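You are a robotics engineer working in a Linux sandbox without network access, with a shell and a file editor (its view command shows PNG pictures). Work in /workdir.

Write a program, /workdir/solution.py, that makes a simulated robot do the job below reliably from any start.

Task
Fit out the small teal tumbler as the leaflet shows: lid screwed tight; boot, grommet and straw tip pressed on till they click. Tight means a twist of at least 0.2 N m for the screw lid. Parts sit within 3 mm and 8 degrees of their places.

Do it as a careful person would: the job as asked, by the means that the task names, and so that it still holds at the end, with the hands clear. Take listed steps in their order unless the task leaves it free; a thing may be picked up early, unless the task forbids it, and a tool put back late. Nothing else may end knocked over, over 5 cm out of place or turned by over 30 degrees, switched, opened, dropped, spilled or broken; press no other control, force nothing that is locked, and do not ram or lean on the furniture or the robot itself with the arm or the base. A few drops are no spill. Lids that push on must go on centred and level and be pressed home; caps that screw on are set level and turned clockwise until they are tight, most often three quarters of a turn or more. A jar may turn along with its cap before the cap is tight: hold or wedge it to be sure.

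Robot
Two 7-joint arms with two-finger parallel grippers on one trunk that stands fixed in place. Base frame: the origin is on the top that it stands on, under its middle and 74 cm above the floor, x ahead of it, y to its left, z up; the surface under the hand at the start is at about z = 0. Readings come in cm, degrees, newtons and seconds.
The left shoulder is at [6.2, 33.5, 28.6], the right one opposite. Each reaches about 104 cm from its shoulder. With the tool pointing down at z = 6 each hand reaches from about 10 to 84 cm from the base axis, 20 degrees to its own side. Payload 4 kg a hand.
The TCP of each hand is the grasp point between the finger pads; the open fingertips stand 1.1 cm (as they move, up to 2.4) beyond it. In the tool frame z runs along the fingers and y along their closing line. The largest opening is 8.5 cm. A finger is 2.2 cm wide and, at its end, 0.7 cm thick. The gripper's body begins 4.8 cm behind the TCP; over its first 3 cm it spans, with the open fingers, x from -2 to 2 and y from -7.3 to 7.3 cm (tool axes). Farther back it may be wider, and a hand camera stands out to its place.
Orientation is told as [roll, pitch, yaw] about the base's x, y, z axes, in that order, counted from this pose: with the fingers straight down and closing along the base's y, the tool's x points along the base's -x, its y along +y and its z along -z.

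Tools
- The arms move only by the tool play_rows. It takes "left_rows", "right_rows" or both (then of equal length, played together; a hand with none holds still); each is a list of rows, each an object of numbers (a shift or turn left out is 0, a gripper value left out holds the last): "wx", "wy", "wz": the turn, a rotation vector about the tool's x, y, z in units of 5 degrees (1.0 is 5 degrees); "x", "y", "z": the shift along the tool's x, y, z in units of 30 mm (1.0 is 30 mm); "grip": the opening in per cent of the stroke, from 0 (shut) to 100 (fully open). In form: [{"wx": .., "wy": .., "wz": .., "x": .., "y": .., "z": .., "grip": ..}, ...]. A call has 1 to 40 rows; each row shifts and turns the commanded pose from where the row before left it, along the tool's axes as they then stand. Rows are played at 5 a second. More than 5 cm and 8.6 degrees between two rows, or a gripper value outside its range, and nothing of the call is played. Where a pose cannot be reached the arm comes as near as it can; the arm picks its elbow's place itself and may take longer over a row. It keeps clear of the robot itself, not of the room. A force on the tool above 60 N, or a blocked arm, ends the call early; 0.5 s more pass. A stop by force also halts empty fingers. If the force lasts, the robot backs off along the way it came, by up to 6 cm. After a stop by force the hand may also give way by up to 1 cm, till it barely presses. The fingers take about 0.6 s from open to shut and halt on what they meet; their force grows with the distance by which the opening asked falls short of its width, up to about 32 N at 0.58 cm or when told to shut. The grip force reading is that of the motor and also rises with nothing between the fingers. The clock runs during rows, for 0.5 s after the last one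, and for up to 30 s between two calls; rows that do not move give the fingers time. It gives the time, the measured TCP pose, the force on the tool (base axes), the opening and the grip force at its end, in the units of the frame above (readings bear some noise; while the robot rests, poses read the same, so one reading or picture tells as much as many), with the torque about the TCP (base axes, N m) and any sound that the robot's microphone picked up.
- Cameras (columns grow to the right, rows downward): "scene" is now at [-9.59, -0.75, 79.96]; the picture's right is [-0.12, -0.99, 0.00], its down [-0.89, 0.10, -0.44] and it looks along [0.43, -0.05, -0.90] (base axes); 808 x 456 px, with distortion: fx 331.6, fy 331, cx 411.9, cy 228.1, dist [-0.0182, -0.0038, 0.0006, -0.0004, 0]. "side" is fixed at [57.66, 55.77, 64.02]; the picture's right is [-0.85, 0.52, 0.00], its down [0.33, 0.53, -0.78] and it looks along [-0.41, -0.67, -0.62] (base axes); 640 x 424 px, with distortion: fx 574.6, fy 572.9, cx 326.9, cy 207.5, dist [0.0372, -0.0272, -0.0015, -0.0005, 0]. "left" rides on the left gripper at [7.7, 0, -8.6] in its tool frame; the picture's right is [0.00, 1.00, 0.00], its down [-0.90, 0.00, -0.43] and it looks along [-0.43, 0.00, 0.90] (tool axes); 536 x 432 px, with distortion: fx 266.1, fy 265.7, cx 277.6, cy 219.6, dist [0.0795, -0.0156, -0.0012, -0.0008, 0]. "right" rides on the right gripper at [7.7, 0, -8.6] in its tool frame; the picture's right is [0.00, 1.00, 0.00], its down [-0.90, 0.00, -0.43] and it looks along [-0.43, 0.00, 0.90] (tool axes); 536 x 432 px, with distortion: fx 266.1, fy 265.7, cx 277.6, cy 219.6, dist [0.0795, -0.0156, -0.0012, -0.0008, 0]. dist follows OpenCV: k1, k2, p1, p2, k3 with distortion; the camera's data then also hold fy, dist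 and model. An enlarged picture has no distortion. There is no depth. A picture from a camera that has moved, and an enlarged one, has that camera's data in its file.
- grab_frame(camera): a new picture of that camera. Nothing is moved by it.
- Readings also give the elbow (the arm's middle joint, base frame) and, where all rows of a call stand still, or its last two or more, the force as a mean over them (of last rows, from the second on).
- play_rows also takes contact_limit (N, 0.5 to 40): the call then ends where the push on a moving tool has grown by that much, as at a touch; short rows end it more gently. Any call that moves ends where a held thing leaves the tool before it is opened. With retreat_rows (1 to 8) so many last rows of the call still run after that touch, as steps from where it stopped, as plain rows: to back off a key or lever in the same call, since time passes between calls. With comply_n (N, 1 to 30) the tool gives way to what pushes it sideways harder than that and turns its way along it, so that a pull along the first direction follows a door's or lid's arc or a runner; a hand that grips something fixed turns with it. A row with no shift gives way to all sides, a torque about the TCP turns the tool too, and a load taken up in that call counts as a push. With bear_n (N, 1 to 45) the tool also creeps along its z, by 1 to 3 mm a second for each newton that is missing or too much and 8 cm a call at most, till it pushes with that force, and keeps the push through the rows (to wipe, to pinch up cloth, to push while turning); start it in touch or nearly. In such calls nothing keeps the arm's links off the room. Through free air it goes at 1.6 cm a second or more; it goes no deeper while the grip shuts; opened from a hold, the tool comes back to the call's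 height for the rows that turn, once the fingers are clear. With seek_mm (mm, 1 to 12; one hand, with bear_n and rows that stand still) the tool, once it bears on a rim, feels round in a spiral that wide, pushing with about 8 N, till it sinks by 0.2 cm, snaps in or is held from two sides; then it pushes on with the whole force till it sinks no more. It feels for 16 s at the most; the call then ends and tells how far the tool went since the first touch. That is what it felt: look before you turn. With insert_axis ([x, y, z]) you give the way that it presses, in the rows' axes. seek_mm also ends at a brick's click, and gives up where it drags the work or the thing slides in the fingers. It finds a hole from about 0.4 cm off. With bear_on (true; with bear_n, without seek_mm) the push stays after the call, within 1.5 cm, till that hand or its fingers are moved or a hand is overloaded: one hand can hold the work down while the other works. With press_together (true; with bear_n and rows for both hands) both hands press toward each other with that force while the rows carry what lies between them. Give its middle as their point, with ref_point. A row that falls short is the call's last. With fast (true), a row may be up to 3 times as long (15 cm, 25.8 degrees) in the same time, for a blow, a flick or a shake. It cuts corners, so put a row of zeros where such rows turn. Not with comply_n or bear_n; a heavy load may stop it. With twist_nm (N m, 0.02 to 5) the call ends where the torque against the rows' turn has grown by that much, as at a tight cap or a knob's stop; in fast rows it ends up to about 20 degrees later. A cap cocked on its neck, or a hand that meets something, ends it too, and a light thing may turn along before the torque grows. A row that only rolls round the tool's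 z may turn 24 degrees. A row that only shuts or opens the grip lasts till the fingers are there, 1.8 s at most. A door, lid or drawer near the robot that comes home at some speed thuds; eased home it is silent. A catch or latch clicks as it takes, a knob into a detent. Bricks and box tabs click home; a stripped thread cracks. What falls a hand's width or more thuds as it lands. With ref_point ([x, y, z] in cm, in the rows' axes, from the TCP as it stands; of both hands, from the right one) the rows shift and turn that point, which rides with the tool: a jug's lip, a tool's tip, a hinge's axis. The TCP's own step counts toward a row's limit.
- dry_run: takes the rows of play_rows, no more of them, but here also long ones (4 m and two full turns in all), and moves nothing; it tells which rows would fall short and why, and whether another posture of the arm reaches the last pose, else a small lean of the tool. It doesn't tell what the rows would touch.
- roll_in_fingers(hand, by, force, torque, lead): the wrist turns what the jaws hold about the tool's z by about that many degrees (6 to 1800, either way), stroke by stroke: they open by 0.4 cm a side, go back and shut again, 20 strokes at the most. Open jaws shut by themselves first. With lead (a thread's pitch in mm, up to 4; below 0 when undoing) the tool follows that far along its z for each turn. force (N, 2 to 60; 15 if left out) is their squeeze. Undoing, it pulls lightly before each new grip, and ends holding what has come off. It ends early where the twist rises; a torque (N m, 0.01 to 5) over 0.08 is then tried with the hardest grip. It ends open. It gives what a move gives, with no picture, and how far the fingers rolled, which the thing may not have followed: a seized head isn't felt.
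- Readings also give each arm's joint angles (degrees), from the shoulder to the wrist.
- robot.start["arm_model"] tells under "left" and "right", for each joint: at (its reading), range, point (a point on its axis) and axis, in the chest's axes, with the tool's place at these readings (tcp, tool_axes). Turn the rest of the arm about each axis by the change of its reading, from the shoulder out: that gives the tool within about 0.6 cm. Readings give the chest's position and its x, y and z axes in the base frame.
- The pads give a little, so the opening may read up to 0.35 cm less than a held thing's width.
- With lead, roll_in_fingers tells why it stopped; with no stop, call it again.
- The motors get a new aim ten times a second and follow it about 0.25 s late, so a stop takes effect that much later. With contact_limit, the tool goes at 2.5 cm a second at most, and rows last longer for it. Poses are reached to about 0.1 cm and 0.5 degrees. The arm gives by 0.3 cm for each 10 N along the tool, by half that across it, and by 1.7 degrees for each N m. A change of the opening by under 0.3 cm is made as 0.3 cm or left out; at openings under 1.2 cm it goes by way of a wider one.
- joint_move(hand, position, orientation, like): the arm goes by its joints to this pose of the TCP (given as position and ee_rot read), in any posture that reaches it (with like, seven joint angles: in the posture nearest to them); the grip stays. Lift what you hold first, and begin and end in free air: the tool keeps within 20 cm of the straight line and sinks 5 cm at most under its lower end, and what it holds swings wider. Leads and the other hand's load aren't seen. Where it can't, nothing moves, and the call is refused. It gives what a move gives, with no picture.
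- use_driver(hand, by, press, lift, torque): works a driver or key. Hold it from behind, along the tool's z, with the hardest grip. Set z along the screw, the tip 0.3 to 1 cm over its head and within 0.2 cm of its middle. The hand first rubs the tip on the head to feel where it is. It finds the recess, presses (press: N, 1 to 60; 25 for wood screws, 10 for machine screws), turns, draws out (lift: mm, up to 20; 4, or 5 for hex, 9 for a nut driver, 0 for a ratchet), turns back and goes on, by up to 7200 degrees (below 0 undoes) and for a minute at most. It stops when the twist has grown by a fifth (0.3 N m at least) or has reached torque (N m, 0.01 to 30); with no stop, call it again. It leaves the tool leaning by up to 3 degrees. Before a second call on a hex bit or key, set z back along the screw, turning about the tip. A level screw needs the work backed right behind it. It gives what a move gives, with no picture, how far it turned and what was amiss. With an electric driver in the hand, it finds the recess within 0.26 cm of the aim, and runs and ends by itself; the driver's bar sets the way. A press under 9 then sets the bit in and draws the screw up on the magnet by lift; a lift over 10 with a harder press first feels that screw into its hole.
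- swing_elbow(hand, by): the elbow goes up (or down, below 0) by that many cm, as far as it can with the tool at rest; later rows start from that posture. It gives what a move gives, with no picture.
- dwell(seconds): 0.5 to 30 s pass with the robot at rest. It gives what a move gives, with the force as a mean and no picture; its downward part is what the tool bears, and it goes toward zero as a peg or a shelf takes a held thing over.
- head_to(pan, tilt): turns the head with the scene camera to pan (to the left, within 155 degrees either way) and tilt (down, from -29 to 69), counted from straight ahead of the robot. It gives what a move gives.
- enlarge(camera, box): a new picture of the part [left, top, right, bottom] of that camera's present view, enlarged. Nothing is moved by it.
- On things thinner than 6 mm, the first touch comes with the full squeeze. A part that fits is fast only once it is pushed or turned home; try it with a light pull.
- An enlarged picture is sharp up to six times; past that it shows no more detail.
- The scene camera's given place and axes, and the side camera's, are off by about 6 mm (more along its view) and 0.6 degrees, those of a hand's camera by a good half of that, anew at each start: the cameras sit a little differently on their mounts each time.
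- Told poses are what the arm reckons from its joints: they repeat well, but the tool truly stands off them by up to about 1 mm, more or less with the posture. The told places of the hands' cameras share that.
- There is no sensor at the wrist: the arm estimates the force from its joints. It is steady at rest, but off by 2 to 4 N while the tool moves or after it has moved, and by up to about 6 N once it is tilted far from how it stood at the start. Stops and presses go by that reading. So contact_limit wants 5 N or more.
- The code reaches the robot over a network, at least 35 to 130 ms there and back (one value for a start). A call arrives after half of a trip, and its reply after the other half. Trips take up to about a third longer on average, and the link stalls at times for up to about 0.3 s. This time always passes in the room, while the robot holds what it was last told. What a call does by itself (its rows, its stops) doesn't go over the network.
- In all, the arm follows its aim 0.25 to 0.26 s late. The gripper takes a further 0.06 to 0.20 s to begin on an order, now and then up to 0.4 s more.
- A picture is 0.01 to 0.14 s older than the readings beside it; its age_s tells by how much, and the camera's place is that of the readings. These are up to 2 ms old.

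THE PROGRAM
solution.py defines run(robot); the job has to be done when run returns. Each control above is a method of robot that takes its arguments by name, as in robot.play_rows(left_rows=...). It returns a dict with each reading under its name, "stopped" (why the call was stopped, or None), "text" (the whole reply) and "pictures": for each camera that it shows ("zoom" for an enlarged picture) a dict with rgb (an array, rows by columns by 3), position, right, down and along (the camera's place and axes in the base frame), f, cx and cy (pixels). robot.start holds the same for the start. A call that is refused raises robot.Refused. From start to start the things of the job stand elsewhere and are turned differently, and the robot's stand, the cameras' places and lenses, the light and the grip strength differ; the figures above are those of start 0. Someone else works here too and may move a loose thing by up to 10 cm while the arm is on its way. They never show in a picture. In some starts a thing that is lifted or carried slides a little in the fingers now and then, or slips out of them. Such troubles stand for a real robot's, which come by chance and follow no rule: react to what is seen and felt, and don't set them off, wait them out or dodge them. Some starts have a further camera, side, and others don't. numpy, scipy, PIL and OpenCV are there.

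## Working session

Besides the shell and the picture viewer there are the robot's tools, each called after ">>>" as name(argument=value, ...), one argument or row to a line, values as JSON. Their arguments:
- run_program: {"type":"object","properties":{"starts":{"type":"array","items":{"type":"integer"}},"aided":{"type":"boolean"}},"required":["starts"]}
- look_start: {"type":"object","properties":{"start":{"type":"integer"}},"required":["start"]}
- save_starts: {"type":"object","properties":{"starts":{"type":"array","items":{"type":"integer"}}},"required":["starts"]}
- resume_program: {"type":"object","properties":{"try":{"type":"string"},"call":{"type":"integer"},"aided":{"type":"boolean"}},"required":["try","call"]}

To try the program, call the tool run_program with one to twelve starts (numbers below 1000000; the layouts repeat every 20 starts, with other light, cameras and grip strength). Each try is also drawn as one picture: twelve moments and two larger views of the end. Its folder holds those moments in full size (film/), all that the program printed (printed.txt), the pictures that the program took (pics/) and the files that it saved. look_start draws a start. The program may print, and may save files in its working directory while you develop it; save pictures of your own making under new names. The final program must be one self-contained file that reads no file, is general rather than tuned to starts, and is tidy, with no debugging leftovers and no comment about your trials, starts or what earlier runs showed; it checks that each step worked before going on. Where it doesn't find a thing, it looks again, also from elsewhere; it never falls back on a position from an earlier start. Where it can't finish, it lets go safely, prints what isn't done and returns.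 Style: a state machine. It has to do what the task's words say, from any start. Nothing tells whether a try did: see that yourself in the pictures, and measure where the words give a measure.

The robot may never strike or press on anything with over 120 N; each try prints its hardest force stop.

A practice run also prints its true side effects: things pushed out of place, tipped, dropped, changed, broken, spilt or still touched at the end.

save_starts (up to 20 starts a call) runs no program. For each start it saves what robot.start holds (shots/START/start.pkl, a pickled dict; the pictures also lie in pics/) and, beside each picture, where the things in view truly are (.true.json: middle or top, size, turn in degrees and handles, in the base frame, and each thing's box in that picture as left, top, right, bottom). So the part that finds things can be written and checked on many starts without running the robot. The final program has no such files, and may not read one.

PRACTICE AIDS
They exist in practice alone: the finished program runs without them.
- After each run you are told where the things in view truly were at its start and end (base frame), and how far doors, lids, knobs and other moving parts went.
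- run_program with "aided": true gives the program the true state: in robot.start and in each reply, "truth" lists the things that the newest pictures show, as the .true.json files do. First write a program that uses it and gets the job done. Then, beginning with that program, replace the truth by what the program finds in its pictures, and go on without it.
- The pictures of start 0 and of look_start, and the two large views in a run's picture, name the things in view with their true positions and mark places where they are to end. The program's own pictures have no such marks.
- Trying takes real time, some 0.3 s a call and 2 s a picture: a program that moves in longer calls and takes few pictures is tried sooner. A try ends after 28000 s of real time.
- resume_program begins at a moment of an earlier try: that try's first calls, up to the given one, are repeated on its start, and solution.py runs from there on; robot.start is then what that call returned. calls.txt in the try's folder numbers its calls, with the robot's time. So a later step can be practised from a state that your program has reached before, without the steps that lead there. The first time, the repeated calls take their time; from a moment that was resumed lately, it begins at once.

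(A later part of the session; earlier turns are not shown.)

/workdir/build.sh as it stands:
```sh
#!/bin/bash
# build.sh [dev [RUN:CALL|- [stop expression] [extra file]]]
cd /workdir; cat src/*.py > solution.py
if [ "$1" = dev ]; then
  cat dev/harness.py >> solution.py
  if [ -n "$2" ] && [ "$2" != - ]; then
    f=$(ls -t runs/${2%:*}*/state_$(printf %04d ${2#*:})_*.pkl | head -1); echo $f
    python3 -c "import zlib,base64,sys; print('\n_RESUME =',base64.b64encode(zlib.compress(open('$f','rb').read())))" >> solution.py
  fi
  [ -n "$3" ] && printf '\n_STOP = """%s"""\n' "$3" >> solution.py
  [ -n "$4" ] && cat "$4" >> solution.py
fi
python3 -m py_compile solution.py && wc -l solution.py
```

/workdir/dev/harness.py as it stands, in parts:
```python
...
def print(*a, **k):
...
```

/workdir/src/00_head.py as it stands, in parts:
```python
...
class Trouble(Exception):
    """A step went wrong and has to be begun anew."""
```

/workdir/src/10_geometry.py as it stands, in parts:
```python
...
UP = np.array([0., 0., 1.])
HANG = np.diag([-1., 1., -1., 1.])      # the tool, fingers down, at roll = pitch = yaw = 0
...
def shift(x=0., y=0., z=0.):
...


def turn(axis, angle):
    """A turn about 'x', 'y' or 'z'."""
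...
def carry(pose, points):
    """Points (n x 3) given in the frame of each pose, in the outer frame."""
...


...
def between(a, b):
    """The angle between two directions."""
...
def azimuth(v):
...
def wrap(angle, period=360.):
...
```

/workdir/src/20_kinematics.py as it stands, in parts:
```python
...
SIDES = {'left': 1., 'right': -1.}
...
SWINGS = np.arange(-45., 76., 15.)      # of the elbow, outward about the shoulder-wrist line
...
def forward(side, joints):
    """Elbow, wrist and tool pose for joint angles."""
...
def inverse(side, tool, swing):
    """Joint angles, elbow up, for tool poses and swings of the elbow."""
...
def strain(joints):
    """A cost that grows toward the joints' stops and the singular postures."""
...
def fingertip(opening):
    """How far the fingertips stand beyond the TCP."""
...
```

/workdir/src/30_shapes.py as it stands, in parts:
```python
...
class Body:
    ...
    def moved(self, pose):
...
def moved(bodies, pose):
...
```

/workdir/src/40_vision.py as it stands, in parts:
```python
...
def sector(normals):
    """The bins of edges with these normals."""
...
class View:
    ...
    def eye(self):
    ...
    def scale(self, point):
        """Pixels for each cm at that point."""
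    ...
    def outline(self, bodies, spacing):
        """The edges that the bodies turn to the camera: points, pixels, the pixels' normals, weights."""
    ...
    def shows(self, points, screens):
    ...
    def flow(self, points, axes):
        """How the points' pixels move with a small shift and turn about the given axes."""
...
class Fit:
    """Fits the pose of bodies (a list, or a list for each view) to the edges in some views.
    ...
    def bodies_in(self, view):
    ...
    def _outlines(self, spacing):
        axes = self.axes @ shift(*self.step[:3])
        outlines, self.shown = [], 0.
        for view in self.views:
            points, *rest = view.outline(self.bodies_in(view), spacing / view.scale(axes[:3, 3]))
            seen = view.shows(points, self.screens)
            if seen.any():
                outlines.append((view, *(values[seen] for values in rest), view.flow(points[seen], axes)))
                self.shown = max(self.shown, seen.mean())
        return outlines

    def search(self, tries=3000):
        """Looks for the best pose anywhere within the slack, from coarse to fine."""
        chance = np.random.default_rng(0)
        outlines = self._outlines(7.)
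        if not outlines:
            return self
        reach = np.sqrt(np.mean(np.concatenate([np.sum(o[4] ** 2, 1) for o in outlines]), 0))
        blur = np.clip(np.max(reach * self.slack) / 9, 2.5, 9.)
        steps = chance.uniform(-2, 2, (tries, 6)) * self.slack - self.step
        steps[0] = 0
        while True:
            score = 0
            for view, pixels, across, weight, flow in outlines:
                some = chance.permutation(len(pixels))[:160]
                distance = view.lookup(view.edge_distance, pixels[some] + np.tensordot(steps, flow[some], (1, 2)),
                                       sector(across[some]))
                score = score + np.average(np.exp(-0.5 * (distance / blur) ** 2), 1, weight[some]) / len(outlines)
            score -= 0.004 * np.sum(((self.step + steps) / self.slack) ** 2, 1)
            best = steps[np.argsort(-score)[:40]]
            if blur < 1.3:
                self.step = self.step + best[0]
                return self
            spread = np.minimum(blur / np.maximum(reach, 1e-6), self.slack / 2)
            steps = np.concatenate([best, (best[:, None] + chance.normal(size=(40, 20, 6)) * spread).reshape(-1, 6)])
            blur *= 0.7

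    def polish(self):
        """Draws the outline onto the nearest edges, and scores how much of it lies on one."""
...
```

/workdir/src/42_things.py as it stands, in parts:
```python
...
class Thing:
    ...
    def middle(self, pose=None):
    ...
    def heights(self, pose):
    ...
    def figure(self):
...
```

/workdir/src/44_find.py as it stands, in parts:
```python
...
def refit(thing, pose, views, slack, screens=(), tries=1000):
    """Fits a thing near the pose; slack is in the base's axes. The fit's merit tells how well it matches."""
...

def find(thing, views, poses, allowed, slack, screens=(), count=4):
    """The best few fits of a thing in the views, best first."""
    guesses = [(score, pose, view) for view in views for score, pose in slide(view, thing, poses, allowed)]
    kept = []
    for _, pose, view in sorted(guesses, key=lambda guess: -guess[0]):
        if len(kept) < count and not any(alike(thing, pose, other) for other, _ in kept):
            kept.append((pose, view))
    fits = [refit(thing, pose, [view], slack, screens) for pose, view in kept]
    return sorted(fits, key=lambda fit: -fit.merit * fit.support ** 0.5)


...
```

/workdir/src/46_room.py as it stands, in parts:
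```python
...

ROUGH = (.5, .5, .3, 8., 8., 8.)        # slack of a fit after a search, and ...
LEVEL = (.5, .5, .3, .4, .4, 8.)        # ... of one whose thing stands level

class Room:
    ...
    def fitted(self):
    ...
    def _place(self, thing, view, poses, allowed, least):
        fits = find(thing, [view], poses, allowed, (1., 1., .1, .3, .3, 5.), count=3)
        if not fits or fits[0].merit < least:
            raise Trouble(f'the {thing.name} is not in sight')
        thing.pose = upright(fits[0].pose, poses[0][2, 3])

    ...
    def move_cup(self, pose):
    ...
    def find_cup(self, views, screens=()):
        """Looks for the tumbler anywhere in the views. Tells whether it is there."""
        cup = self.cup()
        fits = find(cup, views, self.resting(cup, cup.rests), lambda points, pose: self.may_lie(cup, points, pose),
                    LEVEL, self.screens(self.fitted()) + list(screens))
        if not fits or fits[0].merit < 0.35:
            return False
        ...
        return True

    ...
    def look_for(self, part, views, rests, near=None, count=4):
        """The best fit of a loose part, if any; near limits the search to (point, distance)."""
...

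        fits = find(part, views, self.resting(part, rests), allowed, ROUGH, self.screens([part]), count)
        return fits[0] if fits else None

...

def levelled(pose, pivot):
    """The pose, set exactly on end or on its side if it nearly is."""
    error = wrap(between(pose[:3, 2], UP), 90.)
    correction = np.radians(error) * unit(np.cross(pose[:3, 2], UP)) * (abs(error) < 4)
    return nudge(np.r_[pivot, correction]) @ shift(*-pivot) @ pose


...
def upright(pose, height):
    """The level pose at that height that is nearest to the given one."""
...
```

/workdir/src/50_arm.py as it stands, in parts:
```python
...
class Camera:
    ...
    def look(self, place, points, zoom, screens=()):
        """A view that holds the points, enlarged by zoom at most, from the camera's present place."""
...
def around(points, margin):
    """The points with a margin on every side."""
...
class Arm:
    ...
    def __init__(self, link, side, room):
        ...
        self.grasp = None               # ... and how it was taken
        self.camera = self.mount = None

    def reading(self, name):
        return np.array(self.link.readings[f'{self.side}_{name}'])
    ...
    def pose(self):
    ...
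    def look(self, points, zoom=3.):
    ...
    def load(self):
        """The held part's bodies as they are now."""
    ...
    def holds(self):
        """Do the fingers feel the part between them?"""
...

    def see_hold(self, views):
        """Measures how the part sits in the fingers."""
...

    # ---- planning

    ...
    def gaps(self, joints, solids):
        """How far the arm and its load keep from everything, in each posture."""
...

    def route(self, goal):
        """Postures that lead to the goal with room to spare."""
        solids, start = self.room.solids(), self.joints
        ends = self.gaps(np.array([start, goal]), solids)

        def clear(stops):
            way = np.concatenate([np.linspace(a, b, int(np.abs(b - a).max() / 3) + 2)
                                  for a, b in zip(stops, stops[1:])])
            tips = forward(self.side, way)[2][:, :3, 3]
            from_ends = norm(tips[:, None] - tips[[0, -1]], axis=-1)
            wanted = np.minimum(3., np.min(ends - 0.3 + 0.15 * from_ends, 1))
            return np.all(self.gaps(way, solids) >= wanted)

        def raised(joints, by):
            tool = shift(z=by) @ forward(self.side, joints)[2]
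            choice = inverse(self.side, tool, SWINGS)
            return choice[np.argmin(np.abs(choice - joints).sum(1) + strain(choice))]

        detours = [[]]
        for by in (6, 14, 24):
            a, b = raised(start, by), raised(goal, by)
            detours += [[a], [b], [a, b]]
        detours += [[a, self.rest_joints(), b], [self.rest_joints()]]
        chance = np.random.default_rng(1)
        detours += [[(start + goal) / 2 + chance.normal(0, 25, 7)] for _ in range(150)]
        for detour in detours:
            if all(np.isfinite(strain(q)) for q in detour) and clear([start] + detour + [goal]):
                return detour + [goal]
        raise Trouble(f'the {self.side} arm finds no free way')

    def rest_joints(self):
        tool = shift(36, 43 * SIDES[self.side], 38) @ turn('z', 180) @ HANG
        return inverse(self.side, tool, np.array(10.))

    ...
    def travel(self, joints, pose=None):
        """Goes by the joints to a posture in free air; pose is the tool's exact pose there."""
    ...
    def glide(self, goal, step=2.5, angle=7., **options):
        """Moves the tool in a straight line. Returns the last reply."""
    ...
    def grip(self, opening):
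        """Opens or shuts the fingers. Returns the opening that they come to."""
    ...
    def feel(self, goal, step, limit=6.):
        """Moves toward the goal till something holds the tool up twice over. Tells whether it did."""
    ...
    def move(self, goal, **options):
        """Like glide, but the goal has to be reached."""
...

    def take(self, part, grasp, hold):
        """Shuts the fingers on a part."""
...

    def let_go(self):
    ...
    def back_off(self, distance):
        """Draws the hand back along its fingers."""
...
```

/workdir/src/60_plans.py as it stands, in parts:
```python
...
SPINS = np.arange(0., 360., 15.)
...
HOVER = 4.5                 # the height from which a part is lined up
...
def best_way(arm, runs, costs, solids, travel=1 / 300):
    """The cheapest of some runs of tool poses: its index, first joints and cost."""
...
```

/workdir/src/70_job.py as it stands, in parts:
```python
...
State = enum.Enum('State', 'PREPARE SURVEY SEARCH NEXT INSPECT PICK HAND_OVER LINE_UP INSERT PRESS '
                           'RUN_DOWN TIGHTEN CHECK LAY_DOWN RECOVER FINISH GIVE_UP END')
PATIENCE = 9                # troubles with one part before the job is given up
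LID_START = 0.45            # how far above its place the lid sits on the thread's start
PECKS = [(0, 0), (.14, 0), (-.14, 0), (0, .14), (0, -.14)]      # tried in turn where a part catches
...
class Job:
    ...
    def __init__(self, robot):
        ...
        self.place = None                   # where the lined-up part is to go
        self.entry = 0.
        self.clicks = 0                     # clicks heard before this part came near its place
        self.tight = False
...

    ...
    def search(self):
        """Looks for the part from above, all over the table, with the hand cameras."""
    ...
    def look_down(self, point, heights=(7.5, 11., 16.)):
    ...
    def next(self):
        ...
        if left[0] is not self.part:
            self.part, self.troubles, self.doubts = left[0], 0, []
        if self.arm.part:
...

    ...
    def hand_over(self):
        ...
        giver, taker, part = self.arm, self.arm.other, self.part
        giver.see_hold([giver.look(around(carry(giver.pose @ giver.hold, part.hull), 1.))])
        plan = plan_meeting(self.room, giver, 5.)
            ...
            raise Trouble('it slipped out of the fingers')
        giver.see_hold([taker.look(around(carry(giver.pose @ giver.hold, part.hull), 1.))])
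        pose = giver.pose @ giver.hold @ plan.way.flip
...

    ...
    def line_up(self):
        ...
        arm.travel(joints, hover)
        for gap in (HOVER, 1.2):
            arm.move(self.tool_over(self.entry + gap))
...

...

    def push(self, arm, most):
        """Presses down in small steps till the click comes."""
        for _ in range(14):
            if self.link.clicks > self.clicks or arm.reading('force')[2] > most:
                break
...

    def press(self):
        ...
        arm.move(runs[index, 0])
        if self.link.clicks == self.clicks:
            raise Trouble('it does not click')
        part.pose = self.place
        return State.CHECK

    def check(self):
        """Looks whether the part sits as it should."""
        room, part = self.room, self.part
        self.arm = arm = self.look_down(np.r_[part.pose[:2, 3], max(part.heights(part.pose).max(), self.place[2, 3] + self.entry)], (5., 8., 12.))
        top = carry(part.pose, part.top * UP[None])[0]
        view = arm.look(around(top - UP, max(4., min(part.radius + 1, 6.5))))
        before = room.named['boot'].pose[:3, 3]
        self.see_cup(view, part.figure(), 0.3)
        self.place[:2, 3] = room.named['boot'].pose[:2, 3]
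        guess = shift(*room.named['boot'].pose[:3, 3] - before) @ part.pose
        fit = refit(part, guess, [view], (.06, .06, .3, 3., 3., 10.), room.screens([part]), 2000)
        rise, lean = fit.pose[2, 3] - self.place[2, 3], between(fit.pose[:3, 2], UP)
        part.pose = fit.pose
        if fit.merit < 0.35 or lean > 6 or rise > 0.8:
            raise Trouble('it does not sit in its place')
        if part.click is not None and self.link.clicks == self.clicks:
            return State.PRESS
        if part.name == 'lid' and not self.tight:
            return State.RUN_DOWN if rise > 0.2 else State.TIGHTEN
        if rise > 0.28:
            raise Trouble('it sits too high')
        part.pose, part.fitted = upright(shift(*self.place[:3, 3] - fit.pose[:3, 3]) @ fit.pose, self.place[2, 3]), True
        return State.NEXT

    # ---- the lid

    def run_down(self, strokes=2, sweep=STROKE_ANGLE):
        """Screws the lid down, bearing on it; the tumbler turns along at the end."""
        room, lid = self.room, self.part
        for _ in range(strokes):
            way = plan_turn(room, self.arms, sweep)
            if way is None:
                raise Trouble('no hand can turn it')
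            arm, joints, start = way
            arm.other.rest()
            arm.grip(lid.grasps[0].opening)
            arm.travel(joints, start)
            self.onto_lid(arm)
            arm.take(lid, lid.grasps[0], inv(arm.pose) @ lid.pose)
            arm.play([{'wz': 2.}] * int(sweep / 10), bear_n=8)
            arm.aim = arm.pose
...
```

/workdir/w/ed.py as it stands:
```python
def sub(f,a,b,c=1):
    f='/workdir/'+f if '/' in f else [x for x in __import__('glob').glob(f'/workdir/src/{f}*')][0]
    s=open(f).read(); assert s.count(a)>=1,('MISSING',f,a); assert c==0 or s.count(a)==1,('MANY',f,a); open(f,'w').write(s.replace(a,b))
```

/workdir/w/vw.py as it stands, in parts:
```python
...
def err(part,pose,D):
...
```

```bash
cd /workdir; cat > w/e.py <<'E'
from ed import sub
# fits: every direction of edge counts alike
sub('40',"""            points, *rest = view.outline(self.bodies_in(view), spacing / view.scale(axes[:3, 3]))
            seen = view.shows(points, self.screens)
            if seen.any():
                outlines.append((view, *(values[seen] for values in rest), view.flow(points[seen], axes)))
""","""            outline = view.outline(self.bodies_in(view), spacing / view.scale(axes[:3, 3]))
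            seen = view.shows(outline[0], self.screens)
            if seen.any():
                points, pixels, across, weight = (values[seen] for values in outline)
                rarity = (np.bincount(sector(across))[sector(across)] + 4.) ** -0.75    # short edges count, too
                outlines.append((view, pixels, across, weight * rarity / rarity.mean(), view.flow(points, axes)))
""")
sub('40',"""                some = chance.permutation(len(pixels))[:160]
""","""                some = np.argsort(chance.random(len(weight)) / weight)[:160]
""")
sub('44',"""def find(thing, views, poses, allowed, slack, screens=(), count=4):""","""def find(thing, views, poses, allowed, slacks, screens=(), count=4):""")
sub('44',"for pose, view in kept]","for pose, view in kept for slack in slacks]")
sub('46',"""ROUGH = (.5, .5, .3, 8., 8., 8.)        # slack of a fit after a search, and ...
LEVEL = (.5, .5, .3, .4, .4, 8.)        # ... of one whose thing stands level""","""ROUGH = (.5, .5, .3, 8., 8., 8.)        # slack of a fit after a search, and ...
LEVEL = (.4, .4, .3, .4, .4, 8.)        # ... of one whose thing lies level""")
sub('46',"allowed, (1., 1., .1, .3, .3, 5.), count=3)","allowed, [(1., 1., .1, .3, .3, 5.)], count=3)")
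sub('46',"LEVEL, self.screens(self.fitted())","[LEVEL], self.screens(self.fitted())")
sub('46',"allowed, ROUGH, self","allowed, [LEVEL, ROUGH], self")
sub('46',"def levelled(pose, pivot):","def levelled(pose, pivot, limit=4.):")
sub('46',"(abs(error) < 4)","(abs(error) < limit)")
# routes
s=open('/workdir/src/50_arm.py').read()
a=s.index("    def route(self"); b=s.index("    def rest_joints")
s=s[:a]+'''    def route(self, goal):
        """Postures that lead to the goal with room to spare."""
        solids, start = self.room.solids(), self.joints
        ends = self.gaps(np.array([start, goal]), solids)

        def clear(stops, margin):
            way = np.concatenate([np.linspace(a, b, int(np.abs(b - a).max() / 2.5) + 2)
                                  for a, b in zip(stops, stops[1:])])
            tips = forward(self.side, way)[2][:, :3, 3]
            from_ends = norm(tips[:, None] - tips[[0, -1]], axis=-1)
            wanted = np.minimum(margin, np.min(ends - 0.3 + margin / 20 * from_ends, 1))
            return np.all(self.gaps(way, solids) >= wanted)

        def raised(joints, by):
            tool = shift(z=by) @ forward(self.side, joints)[2]
            choice = inverse(self.side, tool, SWINGS)
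            return choice[np.argmin(np.abs(choice - joints).sum(1) + strain(choice))]

        plain = [[]]
        for by in (4, 9, 15, 24):
            a, b = raised(start, by), raised(goal, by)
            plain += [[a], [b], [a, b]]
        plain += [[a, self.rest_joints(), b], [self.rest_joints()]]
        first, last = raised(start, 4), raised(goal, 4)
        odd = [[first, (first + last) / 2 + self.chance.normal(0, spread, 7), last] for spread in range(10, 110)]
        for detours, margin in ((plain, 3.), (plain, 2.), (odd, 2.), (plain, 1.), (odd, 1.)) if ends[1] > -1 else ():
            for detour in detours:
                if all(np.isfinite(strain(q)) for q in detour) and clear([start] + detour + [goal], margin):
                    return detour + [goal]
        raise Trouble(f'the {self.side} arm finds no free way')

'''+s[b:]
s=s.replace("shift(36, 43 * SIDES[self.side], 38)","shift(34, 45 * SIDES[self.side], 47)")
s=s.replace("        self.camera = self.mount = None\n","        self.camera = self.mount = None\n        self.chance = np.random.default_rng(1)\n")
a=s.index("    def see_hold("); b=s.index("    # ---- planning")
s=s[:a]+'''    def see_hold(self, view, play=(.15, .08, .01)):
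        """Measures how the part sits in the fingers: nearly as before, unless it is seen to have slid."""
        axes = self.pose @ shift(z=fingertip(self.opening) - 0.6)
        steady, slid = (Fit(self.load(), np.eye(4), [view], axes, slack).search().polish()
                        for slack in ((*play, 1., 1., 2.), (.6, .15, .7, 5., 12., 8.)))
        fit = slid if slid.score > steady.score + 0.08 else steady
        if fit.score < 0.4:
            raise Trouble(f'the {self.part.name} is not seen in the fingers')
        self.hold = inv(self.pose) @ fit.pose @ self.pose @ self.hold

    def load_points(self):
        return around(carry(self.pose @ self.hold, self.part.hull), 0.8)

'''+s[b:]
s=s.replace('''    def take(self''','''    def poise(self, goal, point):
        """Comes down on a goal so that a point of the tool is truly over its aim.

        Returns the shift by which the aims have to lie aside for that."""
        aside = np.zeros(2)
        for height in (0.5, 0.25, 0.):
            self.move(shift(*aside, height) @ goal)
            aside += 0.7 * (carry(goal, point[None]) - carry(self.pose, point[None]))[0, :2]
        return shift(*aside)

    def take(self''')
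open('/workdir/src/50_arm.py','w').write(s)

s=open('/workdir/src/70_job.py').read()
s=s.replace("giver.see_hold([giver.look(around(carry(giver.pose @ giver.hold, part.hull), 1.))])","giver.see_hold(giver.look(giver.load_points()))")
s=s.replace("giver.see_hold([taker.look(around(carry(giver.pose @ giver.hold, part.hull), 1.))])","giver.see_hold(taker.look(giver.load_points()), (.25, .25, .25))")
a=s.index("        for gap in (HOVER, 1.2):"); b=s.index("    def push(self")
s=s[:a]+'''        self.mouth = np.zeros(2)
        for gap in (HOVER, 1.2):
            arm.move(self.tool_over(self.entry + gap))
            if not arm.holds():
                raise Trouble('it slipped out of the fingers')
            mouth = around(self.place[:3, 3] + (self.entry - 0.5) * UP, 3.8)
            view = arm.look(np.r_[mouth, arm.load_points()] if gap == HOVER or part.top < 5 else mouth, 5.)
            arm.see_hold(view)
            if room.fitted():
                self.see_place(view, arm.load(), 0.6 if gap == HOVER else 0.15)
        return State.INSERT

    def tool_over(self, height):
        """The tool's pose that holds the part level at that height over its place."""
        hold = self.arm.hold
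        aside = self.mouth * np.clip(height - self.entry + 2, 0, 1)
        return shift(*aside, height) @ self.place @ inv(levelled(hold, hold[:3, 3], 1.5))

    def see_cup(self, view, screens, slack):
        """Corrects the tumbler's place by a hand camera's view."""
        room = self.room
        cup = room.cup()
        axes = shift(*cup.pose[:2, 3], min(cup.heights(cup.pose).max(), 14.))
        screens = screens + [body for part in room.fitted()[6:] for body in part.figure()]
        fit = Fit(cup.bodies, cup.pose, [view], axes, (slack, slack, .01, .03, .03, 15 * slack), screens).search().polish()
        if fit.score < 0.4:
            raise Trouble('the tumbler is not where it was')
        room.move_cup(shift(*fit.step[:2]) @ cup.pose @ turn('z', np.degrees(fit.step[5])))
        self.place[:2, 3] = room.named['boot'].pose[:2, 3]

    def see_lean(self, view, parts, screens):
        """Measures how the straw, with the tip if that is among the parts, leans in the grommet."""
        axes = shift(*self.room.named['grommet'].middle())
        fit = Fit([body for part in parts for body in part.figure()], np.eye(4), [view], axes,
                  (.02, .02, .01, 3., 3., 0.), screens + self.room.screens(parts)).search().polish()
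        for part in parts if fit.score > 0.5 else ():
            part.pose = fit.pose @ part.pose

    def see_place(self, view, screens, slack):
        self.see_cup(view, screens, slack)
        straw = self.room.named['straw']
        if straw.fitted:
            self.see_lean(view, [straw], screens)
            self.mouth = carry(straw.pose, straw.top * UP[None])[0, :2] - self.place[:2, 3]

    def height(self):
        """How far the held part is above its place."""
        return (self.arm.pose @ self.arm.hold)[2, 3] - self.place[2, 3]

    def clicked(self):
        return self.link.clicks > self.clicks

    def insert(self):
        """Lowers the part till it bears, and presses a push fit home."""
        arm, part = self.arm, self.part
        first_touch = LID_START if part.name == 'lid' else 0.5 if part.click is not None else 0.
        for offset in PECKS:
            peck = shift(*arm.aim[:2, :2] @ offset)
            aside = peck @ arm.poise(peck @ self.tool_over(self.entry + 0.4), arm.hold[:3, 3])
            for height, step in ((self.entry - 1., 0.2), (first_touch + 0.7, 0.5), (-0.5, 0.2)):
                if not 0 <= height < 0.6 and height < self.height() and arm.feel(aside @ self.tool_over(height), step):
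                    break
            if not arm.holds():
                raise Trouble('it slipped out of the fingers')
            if self.height() < first_touch + 0.35 and part.click is not None:
                self.push(arm, 24.)
            if self.clicked() or self.height() < (first_touch + 0.35 if part.click is None else 0.3):
                break
        else:
            raise Trouble('it does not go in')
        part.pose = shift(*self.mouth * (part.name == 'tip'), first_touch * (not self.clicked())) @ self.place
        arm.let_go()
        arm.glide(shift(z=max(4., self.entry + 2) if part.top < 10 else 4.) @ arm.aim, step=1.)
        return State.INSPECT if part.name == 'boot' else State.CHECK

'''+s[b:]
s=s.replace("if self.link.clicks > self.clicks or","if self.clicked() or").replace("""        if self.link.clicks == self.clicks:
            raise Trouble('it does not click')
        part.pose = self.place
""","""        if not self.clicked():
            raise Trouble('it does not click')
        part.pose = shift(*part.pose[:2, 3], self.place[2, 3])
""")
a=s.index("    def check(self"); b=s.index("    # ---- the lid")
s=s[:a]+'''    def check(self):
        """Looks whether the part sits as it should."""
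        room, part = self.room, self.part
        top = max(part.heights(part.pose).max(), self.place[2, 3] + self.entry)
        self.arm = arm = self.look_down(np.r_[part.pose[:2, 3], top], (5., 8., 12.))
        view = arm.look(around(np.r_[part.pose[:2, 3], top - 2], 6.5 if part.name in ('handle', 'daisy') else 4.5))
        before = self.place[:2, 3].copy()
        self.see_cup(view, part.figure(), 0.3)
        part.pose = shift(*self.place[:2, 3] - before) @ part.pose
        stem = {'straw': [part], 'tip': [room.named['straw'], part]}.get(part.name)
        if stem:
            self.see_lean(view, stem, [])
        close, loose = (refit(part, part.pose, [view], slack, room.screens([part]), 2000)
                        for slack in ((.03, .03, .3, .5, .5, 10.), (.4, .4, .4, 8., 8., 10.)))
        fit = loose if loose.merit > close.merit + 0.1 else close
        if fit.merit < 0.35:
            part.pose = None
            raise Trouble('it is not seen in its place')
        part.pose = fit.pose
        fault = self.fault(part)
        if fault:
            raise Trouble(fault)
        if part.click is not None and not self.clicked():
            return State.PRESS
        if part.name == 'lid' and not self.tight:
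            return State.RUN_DOWN if part.pose[2, 3] > self.place[2, 3] + 0.2 else State.TIGHTEN
        part.pose = shift(z=self.place[2, 3] - part.pose[2, 3]) @ part.pose
        if not stem:
            part.pose = upright(shift(*self.place[:3, 3] - part.pose[:3, 3]) @ part.pose, self.place[2, 3])
        elif self.pinches < 3 and between(stem[0].pose[:3, 2], UP) > (1.2 if self.pinches or part is stem[0] else 0):
            return State.STRAIGHTEN
        part.fitted = True
        return State.NEXT

    def fault(self, part):
        """What is wrong with the way a part has come to sit on the tumbler, if anything."""
        offset = part.pose[:3, 3] - self.place[:3, 3]
        home = self.tight if part.name == 'lid' else part.click is None or self.clicked()
        if between(part.pose[:3, 2], UP) > 7.5:
            return 'it sits askew'
        if offset[2] > (0.28 if home else 0.8):
            return 'it sits too high'
        if norm(offset[:2]) > {'straw': 2., 'tip': 0.7}.get(part.name, 0.28):
            return 'it sits off centre'
        if part.name == 'daisy' and abs(wrap(azimuth((inv(self.room.named['handle'].pose) @ part.pose)[:3, 0]), 60)) > 5:
            return 'no petal points along the handle'
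        return None

    def straighten(self):
        """Stands the straw upright by two pinches, crosswise and centred on the tumbler's axis."""
        room, arm, part = self.room, self.arm, self.part
        self.pinches += 1
        height = (17.9 if part.name == 'tip' else 15.6) + fingertip(1.)
        tools = shift(*self.place[:2, 3], height) @ turn('z', SPINS) @ HANG
        runs = tools[:, None] @ np.array([shift(z=-5.), np.eye(4), turn('z', 90)])
        index, joints, _ = best_way(arm, runs, 0 * SPINS, room.solids(room.fitted() + [part]), 1 / 50)
        if index is None:
            raise Trouble('no hand can stand the straw upright')
        arm.grip(4.)
        arm.travel(joints, runs[index, 0])
        for tool in runs[index, 1:]:
            arm.move(shift(z=0.6) @ tool, step=1.)
            self.see_cup(arm.look(around(room.named['grommet'].middle(), 4.)), part.figure(), 0.15)
            tool[:2, 3] = self.place[:2, 3]
            arm.poise(tool, 1.5 * UP)
            arm.grip(0)
            arm.grip(4.)
        arm.back_off(5)
        for piece in (room.named['straw'], part):
            piece.pose = shift(*self.place[:2, 3], self.place[2, 3] + piece.seat - part.seat)
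        return State.CHECK

'''+s[b:]
s=s.replace("'RUN_DOWN TIGHTEN CHECK","'STRAIGHTEN RUN_DOWN TIGHTEN CHECK")
s=s.replace("        self.entry = 0.\n","        self.entry = 0.                     # how far above that it enters, and ...\n        self.mouth = np.zeros(2)            # ... how far aside\n        self.pinches = 0\n")
s=s.replace("self.part, self.troubles, self.doubts = left[0], 0, []","self.part, self.troubles, self.pinches, self.doubts = left[0], 0, 0, []")
open('/workdir/src/70_job.py','w').write(s)
E
(cd w; python3 e.py); ./build.sh dev; cat > w/a1.py <<'E'
from vw import *
import time
v,room,D=load('020_start1',97); h=room.named['handle']; t=time.time()
f=room.look_for(h,[v],h.rests,(h.middle(),4.5),6); print(f.merit,err(h,f.pose,D),time.time()-t)
for n in (279,281):
    v,room,D=load('020_start0',n); tool,op,hold=D['tools']['right']; st=room.named['straw']
    hold=shift(0,0,17.85)@HANG
    for sl in ((.15,.08,.01,1,1,2),(.6,.15,.7,5,12,8)):
        f=Fit(moved(st.bodies,tool@hold),np.eye(4),[v],tool@shift(z=1.8),sl).search().polish(); print(round(f.score,2),f.step,(inv(tool)@f.pose@tool@hold)[:3,3])
E
cd w; python3 a1.py; python3 t9.py 2>&1 | cut -c1-230
```

```text
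2217 solution.py
0.7097505998039919 handle err [0.06 0.12 0.1 ] tilt 0/0 4.8766398429870605
0.73 [-0.12  0.17  0.    0.    0.01  0.  ] [-0.    0.12 17.85]
0.71 [-0.32  0.17  0.24  0.    0.02 -0.  ] [-0.06  0.12 18.09]
0.81 [-0.11  0.17  0.    0.01  0.01 -0.  ] [ 0.03  0.05 17.85]
0.77 [-0.29  0.16  0.2   0.01  0.02 -0.  ] [-0.03  0.05 18.05]
0 3.3 6.8 boo/0.80 tum/0.72 han/0.73 sea/0.85 lid/0.81 gro/0.78 str/0.83 dai/0.65 e0.8 tip/0.83 e0.7
3 2.6 7.2 boo/0.80 tum/0.62 e1.4 han/0.76 sea/0.87 lid/0.83 gro/0.67 str/0.89 dai/0.78 e1.0 tip/0.77
4 2.9 7.3 boo/0.83 tum/0.70 han/0.76 sea/0.88 lid/0.70/0.68 t21(33) gro/0.70 e1.3 str/0.86 dai/0.68 e0.9 tip/0.84 e0.9
7 3.1 6.5 boo/0.70 tum/0.72 han/0.76 sea/0.88 lid/0.84 gro/0.64 str/0.86 dai/0.70 tip/0.88
21 2.7 8.0 boo/0.77 tum/0.74 han/0.82 sea/0.77 lid/0.87 gro/0.72 str/0.90 dai/0.78 e0.9 tip/0.78
22 3.0 8.1 boo/0.75 tum/0.78 e1.7 han/0.74 sea/0.85 e0.8 lid/0.90 gro/0.71 e0.8 str/0.86 dai/0.61 e0.9 tip/0.59
25 3.4 9.0 boo/0.78 tum/0.74 han/0.78 sea/0.85 lid/0.90 gro/0.69 str/0.84 dai/0.70 tip/0.72 e1.0
26 3.5 7.2 boo/0.71 tum/0.75 han/0.72 sea/0.82 e0.9 lid/0.85 gro/0.72 str/0.89 dai/0.72 tip/0.88
28 3.1 6.9 boo/0.79 tum/0.82 e1.5 han/0.81 sea/0.86 lid/0.88 gro/0.57 e2.0 t0(51) str/0.87 dai/0.75 tip/0.84 e0.8
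29 3.3 7.4 boo/0.70 tum/0.73 han/0.67 sea/0.84 e1.2 lid/0.87 gro/0.63 str/0.84 dai/0.77 tip/0.82
31 3.7 16.6 boo/0.69 tum/0.81 e1.9 han/0.72 e0.7 sea/0.86 lid/0.83 gro/0.55/0.74 str/0.90 dai/0.58 tip/0.84 e1.0
32 4.0 10.3 boo/0.75 tum/0.66 han/0.76 sea/0.85 lid/0.79 gro/0.55 e2.0 t0(51) str/0.87 dai/0.81 e0.9 tip/0.81
35 4.6 10.9 boo/0.82 tum/0.75 han/0.79 sea/0.84 lid/0.85 gro/0.64 t0(180) str/0.86 dai/0.77 tip/0.80 t13(0)
36 3.6 10.5 boo/0.52/0.58 e1.5 t25(0) tum/0.56 e0.8 han/0.73 e0.7 sea/0.79 e0.9 lid/0.83 gro/0.58 e0.8 str/0.84 e2.0 dai/0.75 e0.9 tip/0.86 e0.8
38 3.6 8.2 boo/0.73 tum/0.67 han/0.77 sea/0.80 lid/0.90 gro/0.61 str/0.89 dai/0.77 tip/0.85 e0.8
39 4.5 11.1 boo/0.74 tum/0.77 han/0.76 sea/0.87 lid/0.82 gro/0.69 str/0.89 dai/0.78 tip/0.82 e0.9
```

```bash
cd /workdir; ls; wc -l src/*.py solution.py; cat build.sh; ls runs | tail -30
```

```text
__pycache__
build.sh
dev
mont.py
pics
runs
shots
show.sh
solution.py
src
start0
w
    17 src/00_head.py
    90 src/10_geometry.py
   107 src/20_kinematics.py
   184 src/30_shapes.py
   219 src/40_vision.py
   170 src/42_things.py
    73 src/44_find.py
   214 src/46_room.py
   290 src/50_arm.py
   222 src/60_plans.py
   523 src/70_job.py
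  2217 solution.py
  4326 total
#!/bin/bash
# build.sh [dev [RUN:CALL|- [stop expression] [extra file]]]
cd /workdir; cat src/*.py > solution.py
if [ "$1" = dev ]; then
  cat dev/harness.py >> solution.py
  if [ -n "$2" ] && [ "$2" != - ]; then
    f=$(ls -t runs/${2%:*}*/state_$(printf %04d ${2#*:})_*.pkl | head -1); echo $f
    python3 -c "import zlib,base64,sys; print('\n_RESUME =',base64.b64encode(zlib.compress(open('$f','rb').read())))" >> solution.py
  fi
  [ -n "$3" ] && printf '\n_STOP = """%s"""\n' "$3" >> solution.py
  [ -n "$4" ] && cat "$4" >> solution.py
fi
python3 -m py_compile solution.py && wc -l solution.py
006_start0
007_start0
008_start0
009_start0
010_start0
011_start0
012_start0
013_start0
014_start0
015_start0
016_start0
016_start3
016_start4
016_start7
017_start21
017_start22
017_start25
017_start26
017_start28
017_start29
017_start31
017_start32
017_start35
017_start36
017_start38
017_start39
018_start0
019_start0
020_start0
020_start1
```

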